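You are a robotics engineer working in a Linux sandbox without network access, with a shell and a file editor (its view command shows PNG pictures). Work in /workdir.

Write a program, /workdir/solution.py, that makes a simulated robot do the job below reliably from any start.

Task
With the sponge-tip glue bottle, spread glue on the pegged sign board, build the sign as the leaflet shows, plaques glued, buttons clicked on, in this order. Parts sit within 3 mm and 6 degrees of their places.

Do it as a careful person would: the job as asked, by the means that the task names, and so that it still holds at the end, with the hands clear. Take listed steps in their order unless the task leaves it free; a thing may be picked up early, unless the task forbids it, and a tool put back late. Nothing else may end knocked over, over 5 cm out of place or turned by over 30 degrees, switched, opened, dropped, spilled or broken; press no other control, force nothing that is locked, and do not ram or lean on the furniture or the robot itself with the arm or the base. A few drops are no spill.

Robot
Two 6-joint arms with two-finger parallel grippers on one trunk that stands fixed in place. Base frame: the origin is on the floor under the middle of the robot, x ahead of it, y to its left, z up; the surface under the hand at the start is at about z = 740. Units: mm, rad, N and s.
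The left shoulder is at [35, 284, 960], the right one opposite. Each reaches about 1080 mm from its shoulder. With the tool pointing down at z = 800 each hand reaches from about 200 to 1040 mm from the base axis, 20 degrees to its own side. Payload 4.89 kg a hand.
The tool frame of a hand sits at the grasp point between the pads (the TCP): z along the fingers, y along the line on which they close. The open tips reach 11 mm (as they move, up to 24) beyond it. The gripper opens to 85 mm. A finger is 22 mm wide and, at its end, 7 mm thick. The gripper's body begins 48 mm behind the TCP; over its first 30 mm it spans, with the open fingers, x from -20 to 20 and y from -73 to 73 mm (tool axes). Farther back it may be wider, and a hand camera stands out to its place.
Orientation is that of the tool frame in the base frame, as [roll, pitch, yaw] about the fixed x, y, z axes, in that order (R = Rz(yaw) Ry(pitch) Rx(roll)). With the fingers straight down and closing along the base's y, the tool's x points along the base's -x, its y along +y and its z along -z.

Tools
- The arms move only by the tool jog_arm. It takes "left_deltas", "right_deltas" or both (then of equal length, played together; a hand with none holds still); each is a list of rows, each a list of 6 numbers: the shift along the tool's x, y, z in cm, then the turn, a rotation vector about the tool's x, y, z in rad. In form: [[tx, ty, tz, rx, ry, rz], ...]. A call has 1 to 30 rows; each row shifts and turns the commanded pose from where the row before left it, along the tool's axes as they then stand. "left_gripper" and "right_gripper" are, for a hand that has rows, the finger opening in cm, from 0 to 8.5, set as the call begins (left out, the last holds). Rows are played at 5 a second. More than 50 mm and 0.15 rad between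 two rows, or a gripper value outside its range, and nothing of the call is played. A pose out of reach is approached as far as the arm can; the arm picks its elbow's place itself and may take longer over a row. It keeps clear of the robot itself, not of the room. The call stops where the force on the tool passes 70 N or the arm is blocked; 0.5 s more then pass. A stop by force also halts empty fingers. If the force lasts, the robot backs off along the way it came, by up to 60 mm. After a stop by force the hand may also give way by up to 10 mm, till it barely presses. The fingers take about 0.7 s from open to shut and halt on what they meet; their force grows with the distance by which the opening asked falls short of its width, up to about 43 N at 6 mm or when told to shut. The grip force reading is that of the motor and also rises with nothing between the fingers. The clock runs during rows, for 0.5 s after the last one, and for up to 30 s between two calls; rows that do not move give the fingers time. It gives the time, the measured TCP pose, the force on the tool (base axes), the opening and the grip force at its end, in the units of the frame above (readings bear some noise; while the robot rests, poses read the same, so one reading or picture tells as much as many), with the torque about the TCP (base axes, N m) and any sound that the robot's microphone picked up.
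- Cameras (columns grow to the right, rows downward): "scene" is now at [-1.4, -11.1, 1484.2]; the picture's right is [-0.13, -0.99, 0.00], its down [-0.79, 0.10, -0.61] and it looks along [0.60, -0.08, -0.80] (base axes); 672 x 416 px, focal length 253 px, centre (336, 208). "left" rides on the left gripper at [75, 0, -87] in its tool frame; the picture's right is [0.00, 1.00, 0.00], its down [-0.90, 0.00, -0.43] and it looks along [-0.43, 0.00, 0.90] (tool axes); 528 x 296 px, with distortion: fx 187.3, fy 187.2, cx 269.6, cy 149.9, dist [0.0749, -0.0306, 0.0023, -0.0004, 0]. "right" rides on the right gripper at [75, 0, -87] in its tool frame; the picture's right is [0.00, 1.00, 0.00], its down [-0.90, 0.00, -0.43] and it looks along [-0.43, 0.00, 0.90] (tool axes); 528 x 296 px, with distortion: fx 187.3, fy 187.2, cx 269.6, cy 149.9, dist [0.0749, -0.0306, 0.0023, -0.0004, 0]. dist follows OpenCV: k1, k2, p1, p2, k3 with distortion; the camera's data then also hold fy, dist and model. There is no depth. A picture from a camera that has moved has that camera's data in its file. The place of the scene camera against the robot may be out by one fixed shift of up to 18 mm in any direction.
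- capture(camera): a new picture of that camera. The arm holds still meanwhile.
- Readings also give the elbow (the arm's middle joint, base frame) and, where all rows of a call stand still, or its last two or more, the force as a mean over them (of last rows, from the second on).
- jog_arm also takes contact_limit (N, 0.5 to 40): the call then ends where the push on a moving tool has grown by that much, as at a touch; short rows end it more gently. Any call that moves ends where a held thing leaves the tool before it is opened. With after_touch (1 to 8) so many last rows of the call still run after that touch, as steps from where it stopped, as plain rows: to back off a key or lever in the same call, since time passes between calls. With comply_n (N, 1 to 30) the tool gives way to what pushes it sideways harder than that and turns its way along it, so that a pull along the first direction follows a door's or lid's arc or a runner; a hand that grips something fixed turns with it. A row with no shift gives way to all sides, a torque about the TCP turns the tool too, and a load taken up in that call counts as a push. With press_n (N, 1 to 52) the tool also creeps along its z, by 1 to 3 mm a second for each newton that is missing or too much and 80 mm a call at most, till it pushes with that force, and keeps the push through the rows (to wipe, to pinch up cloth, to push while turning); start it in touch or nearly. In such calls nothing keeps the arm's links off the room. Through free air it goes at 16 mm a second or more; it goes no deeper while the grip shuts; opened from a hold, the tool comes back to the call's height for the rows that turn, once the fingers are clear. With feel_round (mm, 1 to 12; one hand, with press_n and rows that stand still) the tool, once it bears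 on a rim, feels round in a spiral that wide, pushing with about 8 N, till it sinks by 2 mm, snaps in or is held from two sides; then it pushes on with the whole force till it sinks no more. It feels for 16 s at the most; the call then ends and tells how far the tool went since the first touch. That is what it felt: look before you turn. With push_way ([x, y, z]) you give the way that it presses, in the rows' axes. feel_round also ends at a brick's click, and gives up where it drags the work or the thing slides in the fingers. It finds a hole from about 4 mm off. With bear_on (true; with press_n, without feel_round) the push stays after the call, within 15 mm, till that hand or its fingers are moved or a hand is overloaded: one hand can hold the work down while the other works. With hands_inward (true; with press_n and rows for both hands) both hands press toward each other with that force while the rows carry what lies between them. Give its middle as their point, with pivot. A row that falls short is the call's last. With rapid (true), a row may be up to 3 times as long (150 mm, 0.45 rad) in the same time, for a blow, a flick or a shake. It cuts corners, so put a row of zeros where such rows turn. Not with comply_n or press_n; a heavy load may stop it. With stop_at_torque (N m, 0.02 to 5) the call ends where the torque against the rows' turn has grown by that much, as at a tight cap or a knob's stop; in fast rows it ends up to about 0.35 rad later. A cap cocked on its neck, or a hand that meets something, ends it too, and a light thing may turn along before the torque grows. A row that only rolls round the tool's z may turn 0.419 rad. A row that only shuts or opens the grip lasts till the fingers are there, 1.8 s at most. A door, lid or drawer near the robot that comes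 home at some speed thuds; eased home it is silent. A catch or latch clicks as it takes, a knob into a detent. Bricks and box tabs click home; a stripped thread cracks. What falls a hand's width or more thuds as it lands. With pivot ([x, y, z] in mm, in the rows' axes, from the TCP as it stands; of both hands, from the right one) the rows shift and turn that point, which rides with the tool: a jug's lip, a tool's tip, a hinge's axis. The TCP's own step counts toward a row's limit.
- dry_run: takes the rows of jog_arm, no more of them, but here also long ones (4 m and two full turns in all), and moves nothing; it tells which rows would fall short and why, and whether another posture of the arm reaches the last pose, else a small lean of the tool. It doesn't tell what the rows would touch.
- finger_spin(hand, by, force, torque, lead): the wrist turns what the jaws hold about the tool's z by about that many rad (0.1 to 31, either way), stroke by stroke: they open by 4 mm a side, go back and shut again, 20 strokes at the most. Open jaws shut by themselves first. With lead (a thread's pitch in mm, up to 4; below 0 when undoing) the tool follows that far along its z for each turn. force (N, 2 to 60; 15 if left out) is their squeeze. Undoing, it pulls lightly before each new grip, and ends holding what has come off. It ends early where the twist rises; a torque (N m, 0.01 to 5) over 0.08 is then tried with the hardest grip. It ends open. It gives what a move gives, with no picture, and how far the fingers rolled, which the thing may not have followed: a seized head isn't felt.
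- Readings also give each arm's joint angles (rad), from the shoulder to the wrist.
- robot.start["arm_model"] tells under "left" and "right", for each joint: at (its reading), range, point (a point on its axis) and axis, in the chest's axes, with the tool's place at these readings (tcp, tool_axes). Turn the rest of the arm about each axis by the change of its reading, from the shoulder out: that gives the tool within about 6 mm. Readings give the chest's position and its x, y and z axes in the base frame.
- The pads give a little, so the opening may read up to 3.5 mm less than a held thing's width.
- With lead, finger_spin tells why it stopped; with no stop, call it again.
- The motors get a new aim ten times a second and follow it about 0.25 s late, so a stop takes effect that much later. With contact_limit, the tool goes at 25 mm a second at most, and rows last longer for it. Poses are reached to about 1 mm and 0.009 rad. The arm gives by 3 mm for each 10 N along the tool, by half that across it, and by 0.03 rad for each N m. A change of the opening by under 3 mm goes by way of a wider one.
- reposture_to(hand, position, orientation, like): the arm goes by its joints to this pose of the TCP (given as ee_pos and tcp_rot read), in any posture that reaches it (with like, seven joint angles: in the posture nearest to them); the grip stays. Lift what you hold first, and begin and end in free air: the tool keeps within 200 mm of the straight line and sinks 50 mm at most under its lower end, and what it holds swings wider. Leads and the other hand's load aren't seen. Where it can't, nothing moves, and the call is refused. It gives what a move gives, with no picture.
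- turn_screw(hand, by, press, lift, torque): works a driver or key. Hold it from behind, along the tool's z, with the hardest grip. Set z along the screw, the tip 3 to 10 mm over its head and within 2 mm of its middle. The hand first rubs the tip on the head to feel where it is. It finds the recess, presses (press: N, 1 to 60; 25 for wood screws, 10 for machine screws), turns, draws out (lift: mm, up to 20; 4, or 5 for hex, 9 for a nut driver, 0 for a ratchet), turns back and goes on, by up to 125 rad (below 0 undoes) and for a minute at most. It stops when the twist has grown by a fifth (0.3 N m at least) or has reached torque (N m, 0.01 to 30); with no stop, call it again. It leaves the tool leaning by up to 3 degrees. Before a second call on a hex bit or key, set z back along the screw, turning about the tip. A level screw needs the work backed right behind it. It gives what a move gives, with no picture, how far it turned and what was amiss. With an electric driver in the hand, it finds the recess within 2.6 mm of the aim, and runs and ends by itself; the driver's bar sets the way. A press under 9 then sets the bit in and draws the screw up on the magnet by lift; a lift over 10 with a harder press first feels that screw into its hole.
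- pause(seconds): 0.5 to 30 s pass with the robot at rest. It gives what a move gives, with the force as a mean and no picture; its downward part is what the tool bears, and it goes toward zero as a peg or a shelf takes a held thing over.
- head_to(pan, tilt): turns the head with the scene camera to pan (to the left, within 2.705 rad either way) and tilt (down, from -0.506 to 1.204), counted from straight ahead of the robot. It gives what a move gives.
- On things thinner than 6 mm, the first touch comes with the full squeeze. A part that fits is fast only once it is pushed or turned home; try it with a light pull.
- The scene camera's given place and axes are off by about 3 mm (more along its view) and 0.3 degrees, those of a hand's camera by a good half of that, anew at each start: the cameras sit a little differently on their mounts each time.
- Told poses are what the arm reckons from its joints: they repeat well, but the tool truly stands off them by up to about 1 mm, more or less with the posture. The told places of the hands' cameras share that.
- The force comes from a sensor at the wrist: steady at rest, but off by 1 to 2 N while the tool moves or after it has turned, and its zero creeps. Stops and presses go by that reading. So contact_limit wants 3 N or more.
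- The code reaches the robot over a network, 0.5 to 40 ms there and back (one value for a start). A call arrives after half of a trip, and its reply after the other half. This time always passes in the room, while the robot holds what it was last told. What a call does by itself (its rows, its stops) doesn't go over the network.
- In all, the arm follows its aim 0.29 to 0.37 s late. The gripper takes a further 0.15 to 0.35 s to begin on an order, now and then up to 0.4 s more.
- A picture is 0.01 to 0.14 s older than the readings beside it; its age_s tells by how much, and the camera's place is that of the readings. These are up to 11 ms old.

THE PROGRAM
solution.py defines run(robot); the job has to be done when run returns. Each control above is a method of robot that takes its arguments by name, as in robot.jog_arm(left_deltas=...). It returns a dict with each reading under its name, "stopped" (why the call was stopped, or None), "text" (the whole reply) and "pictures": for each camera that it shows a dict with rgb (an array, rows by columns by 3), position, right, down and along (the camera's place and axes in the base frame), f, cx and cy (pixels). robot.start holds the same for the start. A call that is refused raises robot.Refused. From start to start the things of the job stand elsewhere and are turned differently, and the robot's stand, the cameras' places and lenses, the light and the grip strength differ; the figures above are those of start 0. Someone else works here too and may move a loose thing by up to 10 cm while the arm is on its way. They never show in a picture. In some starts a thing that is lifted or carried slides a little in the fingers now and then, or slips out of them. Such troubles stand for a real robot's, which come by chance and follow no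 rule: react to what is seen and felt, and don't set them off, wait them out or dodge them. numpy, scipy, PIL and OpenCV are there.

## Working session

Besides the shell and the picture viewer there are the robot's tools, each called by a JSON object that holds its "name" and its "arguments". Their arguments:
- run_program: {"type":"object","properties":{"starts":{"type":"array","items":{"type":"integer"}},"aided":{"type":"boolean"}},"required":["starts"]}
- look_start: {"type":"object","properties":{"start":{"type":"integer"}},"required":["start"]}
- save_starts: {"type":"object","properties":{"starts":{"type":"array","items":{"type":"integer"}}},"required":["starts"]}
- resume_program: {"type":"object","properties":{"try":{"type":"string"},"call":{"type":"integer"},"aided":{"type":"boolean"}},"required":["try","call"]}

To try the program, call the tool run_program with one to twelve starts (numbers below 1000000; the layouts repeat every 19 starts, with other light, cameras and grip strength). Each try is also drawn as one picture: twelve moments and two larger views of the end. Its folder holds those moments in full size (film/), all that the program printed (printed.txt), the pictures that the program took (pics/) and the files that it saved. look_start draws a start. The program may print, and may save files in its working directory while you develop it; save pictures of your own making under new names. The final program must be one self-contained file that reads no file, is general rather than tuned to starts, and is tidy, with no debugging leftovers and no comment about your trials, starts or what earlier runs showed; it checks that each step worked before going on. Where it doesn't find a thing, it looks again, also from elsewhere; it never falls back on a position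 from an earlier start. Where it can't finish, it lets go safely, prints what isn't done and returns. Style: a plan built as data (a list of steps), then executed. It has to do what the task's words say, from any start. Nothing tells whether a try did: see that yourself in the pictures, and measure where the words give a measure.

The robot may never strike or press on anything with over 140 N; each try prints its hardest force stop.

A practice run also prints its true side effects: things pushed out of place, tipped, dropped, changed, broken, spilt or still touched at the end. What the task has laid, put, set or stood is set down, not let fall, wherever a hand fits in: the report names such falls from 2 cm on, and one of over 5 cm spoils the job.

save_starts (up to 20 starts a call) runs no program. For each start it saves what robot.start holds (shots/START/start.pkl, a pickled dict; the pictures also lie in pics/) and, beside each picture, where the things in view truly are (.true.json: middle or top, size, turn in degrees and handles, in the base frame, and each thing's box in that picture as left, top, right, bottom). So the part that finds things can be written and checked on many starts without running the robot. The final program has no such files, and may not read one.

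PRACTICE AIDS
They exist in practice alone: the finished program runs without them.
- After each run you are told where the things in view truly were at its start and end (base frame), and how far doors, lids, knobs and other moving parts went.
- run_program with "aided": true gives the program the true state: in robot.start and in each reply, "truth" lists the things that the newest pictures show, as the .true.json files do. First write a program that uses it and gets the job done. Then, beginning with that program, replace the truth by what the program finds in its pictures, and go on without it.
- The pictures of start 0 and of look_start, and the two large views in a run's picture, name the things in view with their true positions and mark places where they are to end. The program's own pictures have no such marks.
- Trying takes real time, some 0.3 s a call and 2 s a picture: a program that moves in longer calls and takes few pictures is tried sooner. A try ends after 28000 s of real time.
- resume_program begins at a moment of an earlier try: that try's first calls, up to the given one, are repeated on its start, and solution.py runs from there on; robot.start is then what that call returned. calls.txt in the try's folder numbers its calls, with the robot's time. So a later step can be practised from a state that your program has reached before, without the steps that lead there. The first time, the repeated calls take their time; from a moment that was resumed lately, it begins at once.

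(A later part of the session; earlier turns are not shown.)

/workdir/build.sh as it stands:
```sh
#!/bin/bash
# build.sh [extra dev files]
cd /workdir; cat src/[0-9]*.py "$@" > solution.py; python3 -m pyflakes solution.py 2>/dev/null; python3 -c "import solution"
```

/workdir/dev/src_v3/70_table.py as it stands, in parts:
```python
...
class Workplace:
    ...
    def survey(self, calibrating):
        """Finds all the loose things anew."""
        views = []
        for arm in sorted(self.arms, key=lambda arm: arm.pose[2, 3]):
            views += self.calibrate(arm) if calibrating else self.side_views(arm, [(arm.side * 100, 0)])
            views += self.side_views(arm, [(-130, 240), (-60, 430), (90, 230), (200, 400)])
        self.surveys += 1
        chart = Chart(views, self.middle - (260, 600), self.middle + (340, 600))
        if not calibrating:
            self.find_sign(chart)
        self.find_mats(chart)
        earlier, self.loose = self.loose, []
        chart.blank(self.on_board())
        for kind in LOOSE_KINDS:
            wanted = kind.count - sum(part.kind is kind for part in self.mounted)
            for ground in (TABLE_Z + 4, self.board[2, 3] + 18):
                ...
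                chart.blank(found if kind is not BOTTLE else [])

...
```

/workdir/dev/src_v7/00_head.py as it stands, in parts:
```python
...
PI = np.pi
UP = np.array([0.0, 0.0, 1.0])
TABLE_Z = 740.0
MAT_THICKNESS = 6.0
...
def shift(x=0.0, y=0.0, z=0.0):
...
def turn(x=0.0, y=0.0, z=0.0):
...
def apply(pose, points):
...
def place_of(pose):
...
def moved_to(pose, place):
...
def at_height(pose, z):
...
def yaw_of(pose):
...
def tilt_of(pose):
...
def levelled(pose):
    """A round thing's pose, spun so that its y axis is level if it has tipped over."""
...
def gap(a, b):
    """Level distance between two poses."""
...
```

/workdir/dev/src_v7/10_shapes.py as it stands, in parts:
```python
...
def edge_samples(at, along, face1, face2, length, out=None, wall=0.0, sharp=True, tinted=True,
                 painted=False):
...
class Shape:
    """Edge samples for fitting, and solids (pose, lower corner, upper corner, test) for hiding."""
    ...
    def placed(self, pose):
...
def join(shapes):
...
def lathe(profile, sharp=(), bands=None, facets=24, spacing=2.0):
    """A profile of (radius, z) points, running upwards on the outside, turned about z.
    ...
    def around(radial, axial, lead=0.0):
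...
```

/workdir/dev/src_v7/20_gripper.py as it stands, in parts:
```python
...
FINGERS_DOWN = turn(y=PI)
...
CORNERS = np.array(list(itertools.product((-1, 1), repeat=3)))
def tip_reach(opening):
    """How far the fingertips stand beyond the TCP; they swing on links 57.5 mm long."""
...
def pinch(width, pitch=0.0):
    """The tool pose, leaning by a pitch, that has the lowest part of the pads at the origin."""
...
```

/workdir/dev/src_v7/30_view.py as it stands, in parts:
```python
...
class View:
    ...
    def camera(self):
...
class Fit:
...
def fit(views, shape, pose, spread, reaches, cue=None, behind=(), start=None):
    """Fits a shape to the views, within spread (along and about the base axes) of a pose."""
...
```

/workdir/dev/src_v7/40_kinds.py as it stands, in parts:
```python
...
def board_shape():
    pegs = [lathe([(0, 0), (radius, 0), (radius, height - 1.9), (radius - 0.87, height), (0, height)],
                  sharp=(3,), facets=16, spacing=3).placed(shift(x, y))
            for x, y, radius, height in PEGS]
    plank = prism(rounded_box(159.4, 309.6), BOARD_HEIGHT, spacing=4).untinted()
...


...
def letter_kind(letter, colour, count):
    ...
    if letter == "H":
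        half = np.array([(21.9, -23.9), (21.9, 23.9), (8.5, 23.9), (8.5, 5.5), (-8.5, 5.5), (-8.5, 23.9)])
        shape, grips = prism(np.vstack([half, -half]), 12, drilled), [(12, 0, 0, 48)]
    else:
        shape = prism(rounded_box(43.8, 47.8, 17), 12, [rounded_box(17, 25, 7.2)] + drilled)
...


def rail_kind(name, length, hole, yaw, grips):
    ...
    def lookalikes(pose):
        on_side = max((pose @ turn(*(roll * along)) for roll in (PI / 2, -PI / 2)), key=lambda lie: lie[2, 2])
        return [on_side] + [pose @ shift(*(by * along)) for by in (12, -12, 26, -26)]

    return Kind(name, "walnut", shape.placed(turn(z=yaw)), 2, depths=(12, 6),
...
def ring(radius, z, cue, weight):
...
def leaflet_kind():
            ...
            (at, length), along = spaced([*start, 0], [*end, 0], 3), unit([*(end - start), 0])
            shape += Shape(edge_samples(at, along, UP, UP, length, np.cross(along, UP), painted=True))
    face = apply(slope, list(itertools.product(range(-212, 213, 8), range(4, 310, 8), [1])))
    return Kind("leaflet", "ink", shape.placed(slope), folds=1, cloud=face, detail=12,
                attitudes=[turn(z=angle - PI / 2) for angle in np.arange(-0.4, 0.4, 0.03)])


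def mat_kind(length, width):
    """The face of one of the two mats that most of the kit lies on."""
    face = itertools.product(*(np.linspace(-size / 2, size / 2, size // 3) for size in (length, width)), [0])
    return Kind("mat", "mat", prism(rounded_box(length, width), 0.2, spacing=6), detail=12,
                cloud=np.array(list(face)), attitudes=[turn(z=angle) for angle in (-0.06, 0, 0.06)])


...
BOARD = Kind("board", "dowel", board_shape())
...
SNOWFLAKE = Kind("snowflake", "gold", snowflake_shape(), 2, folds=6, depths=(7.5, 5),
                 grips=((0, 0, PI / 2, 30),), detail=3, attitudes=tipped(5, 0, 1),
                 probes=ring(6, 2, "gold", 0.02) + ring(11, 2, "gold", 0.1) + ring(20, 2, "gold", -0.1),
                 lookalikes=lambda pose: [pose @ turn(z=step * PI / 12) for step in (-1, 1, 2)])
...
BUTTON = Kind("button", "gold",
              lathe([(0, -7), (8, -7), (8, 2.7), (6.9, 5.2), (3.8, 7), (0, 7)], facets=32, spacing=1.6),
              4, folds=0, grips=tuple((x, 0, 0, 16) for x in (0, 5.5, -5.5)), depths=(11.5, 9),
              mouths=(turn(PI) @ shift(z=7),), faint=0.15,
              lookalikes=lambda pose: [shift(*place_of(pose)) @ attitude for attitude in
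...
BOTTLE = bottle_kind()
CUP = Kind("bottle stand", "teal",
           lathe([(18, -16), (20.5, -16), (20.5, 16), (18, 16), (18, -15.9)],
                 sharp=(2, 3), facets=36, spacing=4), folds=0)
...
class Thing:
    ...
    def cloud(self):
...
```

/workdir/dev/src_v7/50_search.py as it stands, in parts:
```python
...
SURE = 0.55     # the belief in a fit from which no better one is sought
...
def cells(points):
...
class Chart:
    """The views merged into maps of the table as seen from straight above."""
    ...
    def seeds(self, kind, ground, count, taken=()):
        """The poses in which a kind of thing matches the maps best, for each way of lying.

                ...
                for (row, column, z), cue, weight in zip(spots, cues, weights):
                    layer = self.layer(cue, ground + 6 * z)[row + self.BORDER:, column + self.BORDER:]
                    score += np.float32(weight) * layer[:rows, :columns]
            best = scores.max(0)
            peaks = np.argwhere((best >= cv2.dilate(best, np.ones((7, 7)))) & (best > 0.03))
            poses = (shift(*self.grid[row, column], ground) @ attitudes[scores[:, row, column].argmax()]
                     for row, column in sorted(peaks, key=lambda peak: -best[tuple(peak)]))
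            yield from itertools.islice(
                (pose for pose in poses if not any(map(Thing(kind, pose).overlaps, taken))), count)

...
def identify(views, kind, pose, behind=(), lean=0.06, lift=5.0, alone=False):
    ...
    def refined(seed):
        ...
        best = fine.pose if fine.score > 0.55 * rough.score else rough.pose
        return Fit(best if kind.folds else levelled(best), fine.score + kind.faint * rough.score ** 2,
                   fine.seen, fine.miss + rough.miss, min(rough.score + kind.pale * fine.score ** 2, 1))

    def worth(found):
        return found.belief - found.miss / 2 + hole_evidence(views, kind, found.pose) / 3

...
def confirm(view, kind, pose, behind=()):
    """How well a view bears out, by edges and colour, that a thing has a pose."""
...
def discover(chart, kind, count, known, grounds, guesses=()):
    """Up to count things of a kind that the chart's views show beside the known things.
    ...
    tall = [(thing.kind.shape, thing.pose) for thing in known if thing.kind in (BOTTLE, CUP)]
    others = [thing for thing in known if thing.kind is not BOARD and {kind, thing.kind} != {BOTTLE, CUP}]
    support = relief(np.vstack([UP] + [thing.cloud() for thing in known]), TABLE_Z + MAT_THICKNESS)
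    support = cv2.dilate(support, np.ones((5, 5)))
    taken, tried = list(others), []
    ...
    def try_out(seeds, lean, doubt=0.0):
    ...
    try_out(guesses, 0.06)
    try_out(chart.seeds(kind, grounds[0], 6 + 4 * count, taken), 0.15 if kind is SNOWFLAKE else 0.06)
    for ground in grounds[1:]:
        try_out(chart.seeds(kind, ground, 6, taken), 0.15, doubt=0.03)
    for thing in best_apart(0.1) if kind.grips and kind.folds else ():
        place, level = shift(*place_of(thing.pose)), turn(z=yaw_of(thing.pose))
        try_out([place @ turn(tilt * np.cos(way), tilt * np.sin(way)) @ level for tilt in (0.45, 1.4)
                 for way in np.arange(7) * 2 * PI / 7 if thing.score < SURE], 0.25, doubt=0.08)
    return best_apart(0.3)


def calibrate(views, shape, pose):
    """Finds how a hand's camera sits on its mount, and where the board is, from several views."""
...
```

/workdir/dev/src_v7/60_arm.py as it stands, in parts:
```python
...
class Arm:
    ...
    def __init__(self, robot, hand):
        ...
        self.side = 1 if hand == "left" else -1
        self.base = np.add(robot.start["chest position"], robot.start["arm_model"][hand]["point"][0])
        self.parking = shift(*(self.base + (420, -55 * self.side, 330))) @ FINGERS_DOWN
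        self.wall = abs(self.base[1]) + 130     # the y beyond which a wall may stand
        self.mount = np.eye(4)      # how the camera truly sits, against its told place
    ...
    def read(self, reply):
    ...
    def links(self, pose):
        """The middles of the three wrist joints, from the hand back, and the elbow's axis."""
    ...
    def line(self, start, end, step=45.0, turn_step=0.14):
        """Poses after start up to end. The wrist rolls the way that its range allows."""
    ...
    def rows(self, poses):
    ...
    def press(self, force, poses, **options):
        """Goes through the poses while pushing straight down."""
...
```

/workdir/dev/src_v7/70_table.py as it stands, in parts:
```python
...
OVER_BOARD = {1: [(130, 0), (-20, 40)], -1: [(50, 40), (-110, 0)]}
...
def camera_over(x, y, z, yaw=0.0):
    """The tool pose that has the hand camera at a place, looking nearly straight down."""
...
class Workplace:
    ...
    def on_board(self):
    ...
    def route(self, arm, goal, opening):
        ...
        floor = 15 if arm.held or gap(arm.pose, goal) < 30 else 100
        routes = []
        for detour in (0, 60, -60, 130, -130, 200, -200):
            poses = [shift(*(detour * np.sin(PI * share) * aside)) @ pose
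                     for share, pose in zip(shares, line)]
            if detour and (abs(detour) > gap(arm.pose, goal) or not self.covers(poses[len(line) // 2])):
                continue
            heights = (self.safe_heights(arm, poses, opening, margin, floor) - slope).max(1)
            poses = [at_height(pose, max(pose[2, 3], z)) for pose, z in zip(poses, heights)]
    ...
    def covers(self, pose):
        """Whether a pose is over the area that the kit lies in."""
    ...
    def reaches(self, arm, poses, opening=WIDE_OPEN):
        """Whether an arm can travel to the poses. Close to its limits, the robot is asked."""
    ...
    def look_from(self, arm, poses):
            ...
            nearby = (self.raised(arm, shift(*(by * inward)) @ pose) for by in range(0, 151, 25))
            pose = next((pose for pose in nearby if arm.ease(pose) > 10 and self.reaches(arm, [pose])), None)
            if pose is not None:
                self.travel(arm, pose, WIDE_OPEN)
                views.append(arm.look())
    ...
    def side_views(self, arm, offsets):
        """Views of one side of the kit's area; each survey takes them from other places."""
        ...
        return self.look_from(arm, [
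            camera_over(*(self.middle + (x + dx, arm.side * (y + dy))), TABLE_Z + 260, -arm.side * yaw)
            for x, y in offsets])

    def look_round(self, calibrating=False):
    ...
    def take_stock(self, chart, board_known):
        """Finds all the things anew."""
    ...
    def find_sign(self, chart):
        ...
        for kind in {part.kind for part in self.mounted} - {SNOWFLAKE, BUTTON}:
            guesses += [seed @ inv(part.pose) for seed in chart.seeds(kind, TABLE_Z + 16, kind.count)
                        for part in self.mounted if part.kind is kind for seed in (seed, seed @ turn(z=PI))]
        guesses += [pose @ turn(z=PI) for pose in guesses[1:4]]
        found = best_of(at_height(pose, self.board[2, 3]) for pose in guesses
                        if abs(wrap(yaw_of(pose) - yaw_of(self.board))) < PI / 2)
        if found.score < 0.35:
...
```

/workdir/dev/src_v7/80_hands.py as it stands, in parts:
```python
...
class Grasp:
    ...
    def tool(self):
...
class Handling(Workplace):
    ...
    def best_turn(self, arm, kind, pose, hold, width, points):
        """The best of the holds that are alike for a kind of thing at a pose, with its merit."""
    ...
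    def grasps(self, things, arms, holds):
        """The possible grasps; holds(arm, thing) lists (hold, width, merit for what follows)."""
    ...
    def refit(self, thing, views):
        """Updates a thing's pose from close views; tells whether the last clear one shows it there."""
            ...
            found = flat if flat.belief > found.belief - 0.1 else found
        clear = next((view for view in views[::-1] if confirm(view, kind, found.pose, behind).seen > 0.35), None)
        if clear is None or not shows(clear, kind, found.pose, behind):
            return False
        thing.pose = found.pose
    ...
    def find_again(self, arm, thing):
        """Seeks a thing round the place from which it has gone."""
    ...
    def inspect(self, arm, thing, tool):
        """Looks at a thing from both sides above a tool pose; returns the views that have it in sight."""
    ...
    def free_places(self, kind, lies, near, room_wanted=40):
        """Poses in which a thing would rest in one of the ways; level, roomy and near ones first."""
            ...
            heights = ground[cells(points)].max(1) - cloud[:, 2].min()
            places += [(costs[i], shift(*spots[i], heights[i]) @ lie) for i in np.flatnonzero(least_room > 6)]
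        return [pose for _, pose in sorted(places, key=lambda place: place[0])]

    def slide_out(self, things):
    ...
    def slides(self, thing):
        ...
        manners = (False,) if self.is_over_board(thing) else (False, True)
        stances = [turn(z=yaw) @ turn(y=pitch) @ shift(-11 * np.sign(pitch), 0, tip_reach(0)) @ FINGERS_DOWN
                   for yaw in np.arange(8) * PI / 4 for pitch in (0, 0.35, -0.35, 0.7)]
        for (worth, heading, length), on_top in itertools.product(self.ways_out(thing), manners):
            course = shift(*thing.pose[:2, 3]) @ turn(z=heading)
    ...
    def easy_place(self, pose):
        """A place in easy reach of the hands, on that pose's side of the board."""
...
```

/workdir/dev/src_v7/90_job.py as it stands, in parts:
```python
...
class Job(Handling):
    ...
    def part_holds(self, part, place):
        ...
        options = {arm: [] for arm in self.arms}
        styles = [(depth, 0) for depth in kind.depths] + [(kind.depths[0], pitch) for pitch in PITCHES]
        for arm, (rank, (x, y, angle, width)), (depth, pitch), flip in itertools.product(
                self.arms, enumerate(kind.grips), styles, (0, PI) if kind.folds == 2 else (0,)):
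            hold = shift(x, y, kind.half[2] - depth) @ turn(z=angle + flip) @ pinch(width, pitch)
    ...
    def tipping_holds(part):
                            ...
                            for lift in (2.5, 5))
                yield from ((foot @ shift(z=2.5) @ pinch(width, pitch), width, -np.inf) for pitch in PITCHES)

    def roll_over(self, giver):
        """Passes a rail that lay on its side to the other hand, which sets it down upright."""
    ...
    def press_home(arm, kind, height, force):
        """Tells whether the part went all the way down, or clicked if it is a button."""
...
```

```bash
cd /workdir && cat > dev/rewrap.py <<'EOF'
import glob, ast
R = {}
def r(f, a, b, text): R.setdefault(f, []).append((a, b, text.strip('\n') + '\n'))
r('00',91,91,'''
    heading = np.arctan2(pose[1, 2], pose[0, 2])
    return shift(*place_of(pose)) @ turn(z=heading) @ turn(y=tilt_of(pose))''')
r('10',76,76,'''
    shares = (np.arange(count) + 0.5) / count
    return start + np.outer(shares, end - start), norm(end - start) / count''')
r('20',18,19,'''
    lift = (11 - 14 * abs(pitch)) * np.tan(abs(pitch)) + tip_reach(width)
    return turn(y=pitch) @ shift(-14 * pitch, 0, lift) @ FINGERS_DOWN''')
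r('20',24,24,'''
    """Pose and half sizes of boxes round the gripper: the fingers, then body, wrist and camera."""''')
r('20',45,45,'''
    near = norm(local - (0, 0, -70), axis=1) < 170
    local = local[near & (local[:, 2] < tip_reach(opening) + 0.3)]''')
r('20',49,49,'''
        distances = norm(np.maximum(beyond, 0), axis=1) + np.minimum(beyond.max(1), 0)
        least = min(least, distances.min())''')
r('30',127,127,'''
        scale = self.view.focal[0] / np.maximum(points[:, 2], 1)
        return pixels, normals, scale, norm(along, axis=1)''')
r('40',54,55,'''
    pegs = [lathe([(0, 0), (radius, 0), (radius, height - 1.9), (radius - 0.87, height),
                   (0, height)], sharp=(3,), facets=16, spacing=3).placed(shift(x, y))''')
r('40',85,85,'''
        half = np.array([(21.9, -23.9), (21.9, 23.9), (8.5, 23.9),
                         (8.5, 5.5), (-8.5, 5.5), (-8.5, 23.9)])''')
r('40',101,101,'''
        on_side = max((pose @ turn(*(roll * along)) for roll in (PI / 2, -PI / 2)),
                      key=lambda lie: lie[2, 2])''')
r('40',142,142,'''
            shape += Shape(edge_samples(at, along, UP, UP, length, np.cross(along, UP),
                                        painted=True))''')
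r('40',150,150,'''
    face = itertools.product(
        *(np.linspace(-size / 2, size / 2, size // 3) for size in (length, width)), [0])''')
r('40',164,164,'''
                 probes=(ring(6, 2, "gold", 0.02) + ring(11, 2, "gold", 0.1)
                         + ring(20, 2, "gold", -0.1)),''')
r('40',172,172,'''
              lathe([(0, -7), (8, -7), (8, 2.7), (6.9, 5.2), (3.8, 7), (0, 7)],
                    facets=32, spacing=1.6),''')
r('40',195,195,'''
        """Whether much of either one lies within the other's bounds, not just on top of it."""''')
r('50',66,67,'''
                    layer = self.layer(cue, ground + 6 * z)
                    layer = layer[row + self.BORDER:, column + self.BORDER:]
                    score += np.float32(weight) * layer[:rows, :columns]''')
r('50',70,70,'''
            poses = (shift(*self.grid[row, column], ground)
                     @ attitudes[scores[:, row, column].argmax()]''')
r('50',109,109,'''
        stiff = spread / (1, 1, 2, 5, 5, 1)
        rough = fit(views, kind.shape, seed, stiff, reaches[:2], kind.cue, behind)''')
r('50',113,114,'''
            by_edges = fit(views, kind.shape, seed, spread, (4, 3, 2, 1.5, 1.2), None, behind)
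            fine = max(fine, by_edges, key=lambda found: found.score)''')
r('50',116,117,'''
        return Fit(best if kind.folds else levelled(best),
                   score=fine.score + kind.faint * rough.score ** 2,
                   seen=fine.seen, miss=fine.miss + rough.miss,
                   colour=min(rough.score + kind.pale * fine.score ** 2, 1))''')
r('50',147,147,'''
    spread = 0.5, 0.5, 0.3, 1e-3, 1e-3, 0.01
    edges, colour = (fit([view], kind.shape, pose, spread, (2, 1.2), cue, behind)''')
r('50',168,168,'''
    others = [thing for thing in known
              if thing.kind is not BOARD and {kind, thing.kind} != {BOTTLE, CUP}]''')
r('50',176,176,'''
            if (len(kept) < count and thing.score > least
                    and not any(map(thing.overlaps, others + kept))):''')
r('50',191,191,'''
    try_out(chart.seeds(kind, grounds[0], 6 + 4 * count, taken),
            0.15 if kind is SNOWFLAKE else 0.06)''')
r('50',196,197,'''
        try_out([place @ turn(tilt * np.cos(way), tilt * np.sin(way)) @ level
                 for tilt in (0.45, 1.4) for way in np.arange(7) * 2 * PI / 7
                 if thing.score < SURE], 0.25, doubt=0.08)''')
r('60',29,29,'''
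        self.base = np.add(robot.start["chest position"],
                           robot.start["arm_model"][hand]["point"][0])''')
r('60',43,43,'''
        if any(word in str(reply.get("heard")) for word in ("snap", "click")):
            self.clicked = True''')
r('60',96,96,'''
        reply = self.robot.dry_run(**{f"{self.hand}_deltas": self.rows(poses)})
        return "fall short" not in reply["text"]''')
r('70',37,38,'''
        things = [self.leaflet, Thing(BOARD, self.board)] + self.on_board() + self.loose
        return [thing for thing in things if thing is not without]''')
r('70',46,46,'''
        from_middle = np.abs(apply(inv(self.board), thing.cloud()))[:, :2]
        return (from_middle < BOARD.half[:2] - 2).all(1).any()''')
r('70',63,63,'''
        joint = CORNERS * (32, 32, 50)
        clouds = [np.vstack([apply(pose, body), *(arm.links(pose)[0][:, None] + joint)])''')
r('70',72,72,'''
        """A way up, across and down to the goal, if any. A load goes low, round tall things."""''')
r('70',84,84,'''
            if detour and (abs(detour) > gap(arm.pose, goal)
                           or not self.covers(poses[len(line) // 2])):''')
r('70',88,88,'''
            if min(arm.ease(pose, opening) for pose in poses) >= least_ease:''')
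r('70',98,98,'''
            if (max(norm(change[:3]) / step, norm(change[3:]) / turn_step) > 0.75
                    or pose is poses[-1]):''')
r('70',137,137,'''
            pose = next((pose for pose in nearby
                         if arm.ease(pose) > 10 and self.reaches(arm, [pose])), None)''')
r('70',151,153,'''
            if len(views) > 1:
                found = discover(Chart(views, low, high), kind, 1, [], [TABLE_Z])
                if found and found[0].score > 0.47:
                    return found[0]''')
r('70',168,168,'''
        """Calibrates an arm and its camera on the board, so both arms agree. Returns the views."""''')
r('70',188,189,'''
            camera_over(*(self.middle + (x + dx, arm.side * (y + dy))), TABLE_Z + 260,
                        -arm.side * yaw) for x, y in offsets])''')
r('70',201,201,'''
            views += (self.calibrate(arm) if calibrating
                      else self.side_views(arm, OVER_BOARD[arm.side]))''')
r('70',204,204,'''
        chart = Chart(views, self.middle - (260, 600), self.middle + (340, 600))
        self.take_stock(chart, board_known=calibrating)''')
r('70',223,223,'''
                spread = 8, 8, 0.01, 1e-4, 1e-4, 0.05
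                pose = fit(chart.views, kind.shape, pose, spread, (6, 4, 2), "mat").pose''')
r('70',239,240,'''
            guesses += [seed @ inv(part.pose)
                        for seed in chart.seeds(kind, TABLE_Z + 16, kind.count)
                        for part in self.mounted if part.kind is kind
                        for seed in (seed, seed @ turn(z=PI))]''')
r('80',33,33,'''
        """How good a pose is for closing or opening the fingers, by room and by reach."""''')
r('80',66,66,'''
            poses = [grasp.tool, shift(*grasp.slide) @ grasp.tool]
            if self.reaches(grasp.arm, poses, grasp.width + 14):''')
r('80',87,87,'''
        """Updates a thing's pose from close views; tells whether the last clear one shows it."""''')
r('80',93,93,'''
        if (tilt_of(found.pose) < max(0.07, 1.8 / kind.half.max())
                and abs(flat[2, 3] - found.pose[2, 3]) < 4):''')
r('80',96,96,'''
        clear = next((view for view in views[::-1]
                      if confirm(view, kind, found.pose, behind).seen > 0.35), None)''')
r('80',114,114,'''
        """Looks at a thing from both sides above a tool pose; returns the views that show it."""''')
r('80',203,203,'''
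        """Maps of the distance to the nearest point, and of the height of table and mats."""''')
r('80',209,209,'''
        """Poses in which a thing would rest in one of the ways: level, roomy, near ones first."""''')
r('80',224,224,'''
            places += [(costs[i], shift(*spots[i], heights[i]) @ lie)
                       for i in np.flatnonzero(least_room > 6)]''')
r('80',241,241,'''
                across = arm.line(arm.pose, at_height(end, arm.pose[2, 3]), 3)
                arm.press(4.5, [arm.pose] * 2 + across)''')
r('80',256,256,'''
        """Ways to push a thing from behind or, if it isn't on the board, to draw it by its top."""''')
r('80',259,259,'''
        stances = [turn(z=yaw) @ turn(y=pitch) @ shift(-11 * np.sign(pitch), 0, tip_reach(0))
                   @ FINGERS_DOWN''')
r('80',272,276,'''
                    avoided = points if on_top else np.vstack([points, cloud])
                    end = shift(*slide + MAT_THICKNESS * UP) @ tool
                    merit = min(self.merit(arm, tool, 0, avoided), self.merit(arm, end, 0, points))
                    if merit > -np.inf:
                        yield Grasp(merit + worth / 10 - 2.5 * on_top, arm, thing,
                                    inv(thing.pose) @ tool, 0, slide, on_top)''')
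r('80',289,294,'''
            ease = max(arm.ease(over) for arm in self.arms)
            return (min(rooms[-1], 25) / 2 + min(ease, 30) - 3 * (rooms < 2).sum()
                    - 60 * (ground[cells(path)].max() > level) - norm(step) / 50)

        ways = sorted(((worth(length * turn(z=heading)[:3, 0]), heading, length)
                       for heading in np.arange(24) * PI / 12 for length in (15, 35, 65)),
                      reverse=True)
        least = min(ways[2][0], (ways[0][0] + worth(0 * UP)) / 2)
        return [way for way in ways[:10] if way[0] >= least]''')
r('80',310,316,'''
        """Sets the load down at a free place: upright if it can, and where the holds get at it."""
        kind, pose, hold = arm.held.kind, arm.taken_from, inv(arm.held.pose)
        near = self.easy_place(pose) if holds else pose
        upright, as_it_lay = turn(z=yaw_of(pose)), moved_to(pose, np.zeros(3))
        for least, lie in itertools.product((1.5, -5), (upright, as_it_lay)):
            lies = [turn(z=yaw) @ lie for yaw in np.arange(8) * PI / 4]
            for place in self.free_places(kind, lies, near)[:700:7]:
                points, there = self.around(place), [Thing(kind, place)]
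                merit, spin = self.best_turn(arm, kind, place, hold, arm.opening, points)
                if merit > least and (not holds or self.grasps(there, self.arms, holds)):''')
r('90',8,8,'''
PITCHES = 0.25, -0.25, 0.5, -0.5, 0.78, -0.78   # leans of the hand, for parts in tight spots''')
r('90',82,85,'''
            elif arm and not self.refit(bottle, self.inspect(arm, bottle, shift(z=-35) @ arm.pose)):
                self.find_again(arm, bottle)
            else:
                return''')
r('90',89,89,'''
        """Draws the sponge along the board, away from the camera; returns the share with glue."""''')
r('90',141,141,'''
        styles = [(depth, 0) for depth in kind.depths]
        styles += [(kind.depths[0], pitch) for pitch in PITCHES]''')
r('90',145,145,'''
            merit = (self.best_turn(arm, kind, pose, hold, width, points)[0]
                     if abs(pitch) < 0.6 else -np.inf)''')
r('90',170,170,'''
        heading = np.arctan2(part.pose[1, 2], part.pose[0, 2])
        lie = turn(z=-heading) @ moved_to(part.pose, np.zeros(3))''')
r('90',178,178,'''
                yield from ((foot @ shift(z=2.5) @ pinch(width, pitch), width, -np.inf)
                            for pitch in PITCHES)''')
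r('90',191,191,'''
            give, take = lift @ give, lift @ take
            options.append((min(giver.ease(give), taker.ease(take)), give, take))''')
r('90',212,215,'''
        lowest = apply(lean, arm.held.cloud())[:, 2].min()
        lean = shift(*-place_of(lean @ arm.held.pose)[:2], -lowest) @ lean
        kind, near = arm.held.kind, shift(*self.middle + (0, 270 * arm.side))
        options = []
        for place in self.free_places(kind, [np.eye(4)], near)[:60:3]:''')
r('90',331,333,'''
                top = shift(x, y, part.kind.half[2] + tip_reach(width - 16))
                for flip in (0, PI):
                    hold = top @ turn(z=angle + flip) @ FINGERS_DOWN
                    yield hold, width - 16, -np.hypot(x, y) / 20''')
r('90',347,347,'''
            if (self.press_home(arm, part.kind, tool[2, 3], force)
                    or abs(arm.pose[2, 3] - tool[2, 3]) < 1.5):''')
for f, edits in R.items():
    p = glob.glob(f'/workdir/dev/src_v7/{f}*')[0]
    L = open(p).readlines()
    for a, b, t in sorted(edits, reverse=True):
        L[a-1:b] = [t]
    s = ''.join(L)
    if f == '70':
        s = s.replace("        routes = []\n", "        least_ease = min(arm.ease(arm.pose, opening), 0) - 5\n        routes = []\n")
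    open(p.replace('dev/src_v7', 'src'), 'w').write(s)
EOF
python3 dev/rewrap.py && awk 'length($0)>100 {print FILENAME":"FNR":"length($0)":"$0}' src/*.py; cat dev/src_v7/[0-9]*.py > /tmp/old.py; cat src/[0-9]*.py > /tmp/new.py; python3 - <<'EOF'
import ast, difflib
a=ast.unparse(ast.parse(open('/tmp/old.py').read())).splitlines()
b=ast.unparse(ast.parse(open('/tmp/new.py').read())).splitlines()
for l in difflib.unified_diff(a,b,lineterm='',n=1):
    if '"""' not in l: print(l[:220])
EOF
```

```text
--- 
+++ 
@@ -70,3 +70,4 @@
         return pose
-    return shift(*place_of(pose)) @ turn(z=np.arctan2(pose[1, 2], pose[0, 2])) @ turn(y=tilt_of(pose))
+    heading = np.arctan2(pose[1, 2], pose[0, 2])
+    return shift(*place_of(pose)) @ turn(z=heading) @ turn(y=tilt_of(pose))
 
@@ -142,3 +143,4 @@
     count = max(1, round(norm(end - start) / spacing))
-    return (start + np.outer((np.arange(count) + 0.5) / count, end - start), norm(end - start) / count)
+    shares = (np.arange(count) + 0.5) / count
+    return (start + np.outer(shares, end - start), norm(end - start) / count)
 
@@ -215,3 +217,4 @@
-    return turn(y=pitch) @ shift(-14 * pitch, 0, (11 - 14 * abs(pitch)) * np.tan(abs(pitch)) + tip_reach(width)) @ FINGERS_DOWN
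+    lift = (11 - 14 * abs(pitch)) * np.tan(abs(pitch)) + tip_reach(width)
+    return turn(y=pitch) @ shift(-14 * pitch, 0, lift) @ FINGERS_DOWN
 
@@ -219,3 +222,3 @@
 def gripper_boxes(opening):
     y, tip = (opening / 2, tip_reach(opening))
@@ -232,3 +235,4 @@
     local = apply(inv(tool), points)
-    local = local[(norm(local - (0, 0, -70), axis=1) < 170) & (local[:, 2] < tip_reach(opening) + 0.3)]
+    near = norm(local - (0, 0, -70), axis=1) < 170
+    local = local[near & (local[:, 2] < tip_reach(opening) + 0.3)]
     least = 60.0
@@ -236,3 +240,4 @@
         beyond = np.abs((local - pose[:3, 3]) @ pose[:3, :3]) - half
-        least = min(least, (norm(np.maximum(beyond, 0), axis=1) + np.minimum(beyond.max(1), 0)).min())
+        distances = norm(np.maximum(beyond, 0), axis=1) + np.minimum(beyond.max(1), 0)
+        least = min(least, distances.min())
     return least
@@ -344,3 +349,4 @@
         normals *= np.sign((normals * out).sum(1))[:, None]
-        return (pixels, normals, self.view.focal[0] / np.maximum(points[:, 2], 1), norm(along, axis=1))
+        scale = self.view.focal[0] / np.maximum(points[:, 2], 1)
+        return (pixels, normals, scale, norm(along, axis=1))
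 
@@ -565,3 +571,3 @@
     def overlaps(self, other):
         if gap(self.pose, other.pose) > norm(self.kind.half) + norm(other.kind.half):
@@ -627,3 +633,4 @@
                 for (row, column, z), cue, weight in zip(spots, cues, weights):
-                    layer = self.layer(cue, ground + 6 * z)[row + self.BORDER:, column + self.BORDER:]
+                    layer = self.layer(cue, ground + 6 * z)
+                    layer = layer[row + self.BORDER:, column + self.BORDER:]
                     score += np.float32(weight) * layer[:rows, :columns]
@@ -665,3 +672,4 @@
         spread = np.array([8, 8, lift, lean, lean, twist])
-        rough = fit(views, kind.shape, seed, spread / (1, 1, 2, 5, 5, 1), reaches[:2], kind.cue, behind)
+        stiff = spread / (1, 1, 2, 5, 5, 1)
+        rough = fit(views, kind.shape, seed, stiff, reaches[:2], kind.cue, behind)
         rough = fit(views, kind.shape, seed, spread, reaches[2:], kind.cue, behind, rough.pose)
@@ -669,5 +677,6 @@
         if kind.pale:
-            fine = max(fine, fit(views, kind.shape, seed, spread, (4, 3, 2, 1.5, 1.2), None, behind), key=lambda found: found.score)
+            by_edges = fit(views, kind.shape, seed, spread, (4, 3, 2, 1.5, 1.2), None, behind)
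+            fine = max(fine, by_edges, key=lambda found: found.score)
         best = fine.pose if fine.score > 0.55 * rough.score else rough.pose
-        return Fit(best if kind.folds else levelled(best), fine.score + kind.faint * rough.score ** 2, fine.seen, fine.miss + rough.miss, min(rough.score + kind.pale * fine.score ** 2, 1))
+        return Fit(best if kind.folds else levelled(best), score=fine.score + kind.faint * rough.score ** 2, seen=fine.seen, miss=fine.miss + rough.miss, colour=min(rough.score + kind.pale * fine.score ** 2, 1))
 
@@ -698,3 +707,4 @@
-    edges, colour = (fit([view], kind.shape, pose, (0.5, 0.5, 0.3, 0.001, 0.001, 0.01), (2, 1.2), cue, behind) for cue in (None, kind.cue if kind is not BOTTLE else None))
+    spread = (0.5, 0.5, 0.3, 0.001, 0.001, 0.01)
+    edges, colour = (fit([view], kind.shape, pose, spread, (2, 1.2), cue, behind) for cue in (None, kind.cue if kind is not BOTTLE else None))
     return replace(edges, score=edges.score + kind.faint * colour.score ** 2, colour=colour.score)
@@ -792,3 +802,4 @@
         self.opening, self.time = (reply[f'{self.hand}_width'], reply['t'])
-        self.clicked = self.clicked or any((word in str(reply.get('heard')) for word in ('snap', 'click')))
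+        if any((word in str(reply.get('heard')) for word in ('snap', 'click'))):
+            self.clicked = True
         return reply
@@ -841,3 +852,4 @@
     def would_reach(self, poses):
-        return 'fall short' not in self.robot.dry_run(**{f'{self.hand}_deltas': self.rows(poses)})['text']
+        reply = self.robot.dry_run(**{f'{self.hand}_deltas': self.rows(poses)})
+        return 'fall short' not in reply['text']
 
@@ -932,3 +944,4 @@
     def things(self, without=None):
-        return [thing for thing in [self.leaflet, Thing(BOARD, self.board)] + self.on_board() + self.loose if thing is not without]
+        things = [self.leaflet, Thing(BOARD, self.board)] + self.on_board() + self.loose
+        return [thing for thing in things if thing is not without]
 
@@ -940,3 +953,4 @@
     def is_over_board(self, thing):
-        return (np.abs(apply(inv(self.board), thing.cloud()))[:, :2] < BOARD.half[:2] - 2).all(1).any()
+        from_middle = np.abs(apply(inv(self.board), thing.cloud()))[:, :2]
+        return (from_middle < BOARD.half[:2] - 2).all(1).any()
 
@@ -952,3 +966,4 @@
         body = np.vstack([gripper_cloud(opening), gripper_cloud(arm.opening)] + ([arm.held.cloud()] if arm.held else []))
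-        clouds = [np.vstack([apply(pose, body), *arm.links(pose)[0][:, None] + CORNERS * (32, 32, 50)]) for pose in poses]
+        joint = CORNERS * (32, 32, 50)
+        clouds = [np.vstack([apply(pose, body), *arm.links(pose)[0][:, None] + joint]) for pose in poses]
         return np.array([pose[2, 3] + (heights[cells(cloud)] - cloud[:, 2]).max() + margin for pose, cloud in zip(poses, clouds)])
@@ -959,3 +974,3 @@
     def route(self, arm, goal, opening):
         step, turn_step = (45, 0.25) if arm.held else (66, 0.33)
@@ -967,2 +982,3 @@
         floor = 15 if arm.held or gap(arm.pose, goal) < 30 else 100
+        least_ease = min(arm.ease(arm.pose, opening), 0) - 5
         routes = []
@@ -974,3 +990,3 @@
             poses = [at_height(pose, max(pose[2, 3], z)) for pose, z in zip(poses, heights)]
-            if min((arm.ease(pose, opening) for pose in poses)) >= min(arm.ease(arm.pose, opening), 0) - 5:
+            if min((arm.ease(pose, opening) for pose in poses)) >= least_ease:
                 over_stand = any((gap(pose, stand) < 55 for pose in poses for stand in self.stands()))
@@ -1035,5 +1051,6 @@
             views += self.look_from(arm, [camera_over(x, y, TABLE_Z + 400, -arm.side * yaw)])
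-            found = discover(Chart(views, low, high), kind, 1, [], [TABLE_Z]) if len(views) > 1 else []
-            if found and found[0].score > 0.47:
-                return found[0]
+            if len(views) > 1:
+                found = discover(Chart(views, low, high), kind, 1, [], [TABLE_Z])
+                if found and found[0].score > 0.47:
+                    return found[0]
         raise Setback(f"the {kind.name} isn't in sight")
@@ -1051,3 +1068,3 @@
     def calibrate(self, arm):
         views = self.look_from(arm, [self.board @ shift(y=y, z=125) @ turn(z=yaw) @ turn(y=pitch) @ FINGERS_DOWN for y, yaw, pitch in ((90, 0, 0.4), (-110, 0, -0.2), (-20, PI / 2, 0.2), (-110, PI, 0.4), (90, PI, -0.2))]
@@ -1082,3 +1099,4 @@
         self.surveys += 1
-        self.take_stock(Chart(views, self.middle - (260, 600), self.middle + (340, 600)), calibrating)
+        chart = Chart(views, self.middle - (260, 600), self.middle + (340, 600))
+        self.take_stock(chart, board_known=calibrating)
 
@@ -1101,3 +1119,4 @@
             for pose in [pose for pose in seeds if side * (pose[1, 3] - self.middle[1]) > 0][:1]:
-                pose = fit(chart.views, kind.shape, pose, (8, 8, 0.01, 0.0001, 0.0001, 0.05), (6, 4, 2), 'mat').pose
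+                spread = (8, 8, 0.01, 0.0001, 0.0001, 0.05)
+                pose = fit(chart.views, kind.shape, pose, spread, (6, 4, 2), 'mat').pose
                 self.mats = np.vstack([self.mats, apply(pose, kind.cloud)])
@@ -1152,3 +1171,3 @@
     def merit(self, arm, tool, width, points):
         ease = min(arm.ease(tool, width + 14), arm.ease(shift(z=60) @ tool))
@@ -1181,3 +1200,4 @@
         for grasp in sorted(grasps, key=lambda grasp: -grasp.merit)[:20]:
-            if self.reaches(grasp.arm, [grasp.tool, shift(*grasp.slide) @ grasp.tool], grasp.width + 14):
+            poses = [grasp.tool, shift(*grasp.slide) @ grasp.tool]
+            if self.reaches(grasp.arm, poses, grasp.width + 14):
                 return grasp
@@ -1202,3 +1222,3 @@
     def refit(self, thing, views):
         if not views:
@@ -1228,3 +1248,3 @@
     def inspect(self, arm, thing, tool):
         along = apply(inv(tool), thing.cloud())[:, 0]
@@ -1314,3 +1334,3 @@
     def room_and_ground(self, points):
         free = np.uint8(relief(points, 0) == 0)
@@ -1320,3 +1340,3 @@
     def free_places(self, kind, lies, near, room_wanted=40):
         room, ground = self.room_and_ground(self.obstacles())
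@@ -1351,3 +1371,4 @@
             if grasp.on_top and arm.touch_down(arm.pose[2, 3] - tool[2, 3] + 8, 4, step=3):
-                arm.press(4.5, [arm.pose] * 2 + arm.line(arm.pose, at_height(end, arm.pose[2, 3]), 3))
+                across = arm.line(arm.pose, at_height(end, arm.pose[2, 3]), 3)
+                arm.press(4.5, [arm.pose] * 2 + across)
             if not grasp.on_top and (not arm.touch_down(arm.pose[2, 3] - tool[2, 3], 4, step=3)):
@@ -1365,3 +1386,3 @@
     def slides(self, thing):
         cloud, points = (thing.cloud(), self.around(thing.pose, thing))
@@ -1379,3 +1400,5 @@
                 if on_top or apply(tool, gripper_cloud(0))[:, 2].min() < rear[:, 2].max() - 3:
-                    merit = min(self.merit(arm, tool, 0, points if on_top else np.vstack([points, cloud])), self.merit(arm, shift(*slide + MAT_THICKNESS * UP) @ tool, 0, points))
+                    avoided = points if on_top else np.vstack([points, cloud])
+                    end = shift(*slide + MAT_THICKNESS * UP) @ tool
+                    merit = min(self.merit(arm, tool, 0, avoided), self.merit(arm, end, 0, points))
                     if merit > -np.inf:
@@ -1394,5 +1417,7 @@
             rooms = room[cells(path)].min(1)
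-            return min(rooms[-1], 25) / 2 + min(max((arm.ease(over) for arm in self.arms)), 30) - 3 * (rooms < 2).sum() - 60 * (ground[cells(path)].max() > level) - norm(step) / 50
+            ease = max((arm.ease(over) for arm in self.arms))
+            return min(rooms[-1], 25) / 2 + min(ease, 30) - 3 * (rooms < 2).sum() - 60 * (ground[cells(path)].max() > level) - norm(step) / 50
         ways = sorted(((worth(length * turn(z=heading)[:3, 0]), heading, length) for heading in np.arange(24) * PI / 12 for length in (15, 35, 65)), reverse=True)
-        return [way for way in ways[:10] if way[0] >= min(ways[2][0], (ways[0][0] + worth(0 * UP)) / 2)]
+        least = min(ways[2][0], (ways[0][0] + worth(0 * UP)) / 2)
+        return [way for way in ways[:10] if way[0] >= least]
 
@@ -1412,9 +1437,12 @@
     def put_aside(self, arm, holds=None):
         kind, pose, hold = (arm.held.kind, arm.taken_from, inv(arm.held.pose))
-        for least, lie in itertools.product((1.5, -5), (turn(z=yaw_of(pose)), moved_to(pose, np.zeros(3)))):
+        near = self.easy_place(pose) if holds else pose
+        upright, as_it_lay = (turn(z=yaw_of(pose)), moved_to(pose, np.zeros(3)))
+        for least, lie in itertools.product((1.5, -5), (upright, as_it_lay)):
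             lies = [turn(z=yaw) @ lie for yaw in np.arange(8) * PI / 4]
-            for place in self.free_places(kind, lies, self.easy_place(pose) if holds else pose)[:700:7]:
-                merit, spin = self.best_turn(arm, kind, place, hold, arm.opening, self.around(place))
-                if merit > least and (not holds or self.grasps([Thing(kind, place)], self.arms, holds)):
+            for place in self.free_places(kind, lies, near)[:700:7]:
+                points, there = (self.around(place), [Thing(kind, place)])
+                merit, spin = self.best_turn(arm, kind, place, hold, arm.opening, points)
+                if merit > least and (not holds or self.grasps(there, self.arms, holds)):
                     return self.set_down(arm, place @ spin @ hold)
@@ -1507,6 +1535,6 @@
                 self.take([bottle], self.bottle_holds)
-            elif arm is None or self.refit(bottle, self.inspect(arm, bottle, shift(z=-35) @ arm.pose)):
+            elif arm and (not self.refit(bottle, self.inspect(arm, bottle, shift(z=-35) @ arm.pose))):
+                self.find_again(arm, bottle)
+            else:
                 return
-            else:
-                self.find_again(arm, bottle)
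         raise Setback("the bottle doesn't stay standing")
@@ -1514,3 +1542,3 @@
     def stroke(self, arm, y, lean):
         hold = self.gluing_hold(arm, inv(arm.held.pose))[1]
@@ -1564,3 +1592,4 @@
         options = {arm: [] for arm in self.arms}
-        styles = [(depth, 0) for depth in kind.depths] + [(kind.depths[0], pitch) for pitch in PITCHES]
+        styles = [(depth, 0) for depth in kind.depths]
+        styles += [(kind.depths[0], pitch) for pitch in PITCHES]
         for arm, (rank, (x, y, angle, width)), (depth, pitch), flip in itertools.product(self.arms, enumerate(kind.grips), styles, (0, PI) if kind.folds == 2 else (0,)):
@@ -1591,3 +1620,4 @@
-        lie = turn(z=-np.arctan2(part.pose[1, 2], part.pose[0, 2])) @ moved_to(part.pose, np.zeros(3))
+        heading = np.arctan2(part.pose[1, 2], part.pose[0, 2])
+        lie = turn(z=-heading) @ moved_to(part.pose, np.zeros(3))
         cloud, aside = (apply(lie, part.kind.cloud), 26 if part.kind in RAILS else 5)
@@ -1609,3 +1639,4 @@
             lift = shift(z=max((self.raised(arm, tool, 40)[2, 3] - tool[2, 3] for arm, tool in ((giver, give), (taker, take)))))
-            options.append((min(giver.ease(lift @ give), taker.ease(lift @ take)), lift @ give, lift @ take))
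+            give, take = (lift @ give, lift @ take)
+            options.append((min(giver.ease(give), taker.ease(take)), give, take))
         _, give, take = max(options, key=lambda option: option[0])
@@ -1630,6 +1661,7 @@
         lean = turn(y=min(tilt_of(arm.taken_from), 1.08)) @ FINGERS_DOWN
-        lean = shift(*-place_of(lean @ arm.held.pose)[:2], -apply(lean, arm.held.cloud())[:, 2].min()) @ lean
+        lowest = apply(lean, arm.held.cloud())[:, 2].min()
+        lean = shift(*-place_of(lean @ arm.held.pose)[:2], -lowest) @ lean
+        kind, near = (arm.held.kind, shift(*self.middle + (0, 270 * arm.side)))
         options = []
-        kind = arm.held.kind
-        for place in self.free_places(kind, [np.eye(4)], shift(*self.middle + (0, 270 * arm.side)))[:60:3]:
+        for place in self.free_places(kind, [np.eye(4)], near)[:60:3]:
             spot = place_of(place) - kind.half * UP
@@ -1746,4 +1778,6 @@
             for x, y, angle, width in part.kind.grips:
+                top = shift(x, y, part.kind.half[2] + tip_reach(width - 16))
                 for flip in (0, PI):
-                    yield (shift(x, y, part.kind.half[2] + tip_reach(width - 16)) @ turn(z=angle + flip) @ FINGERS_DOWN, width - 16, -np.hypot(x, y) / 20)
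+                    hold = top @ turn(z=angle + flip) @ FINGERS_DOWN
+                    yield (hold, width - 16, -np.hypot(x, y) / 20)
         part.pose = self.board @ self.seat_for(part.kind, place, part.pose)
```

```bash
cd /workdir && ./build.sh && wc -l solution.py && grep -n "truth\|open(\|pickle\|print(" solution.py; cp -r src dev/src_v8; md5sum solution.py
```

```text
2201 solution.py
2199:            print(f"Stopped: {trouble}. Not done: {'; '.join(step.text for step in plan[done:])}.")
2201:    print("The sign is built.")
004915dff22094760cfed24cc9a845a8  solution.py
```

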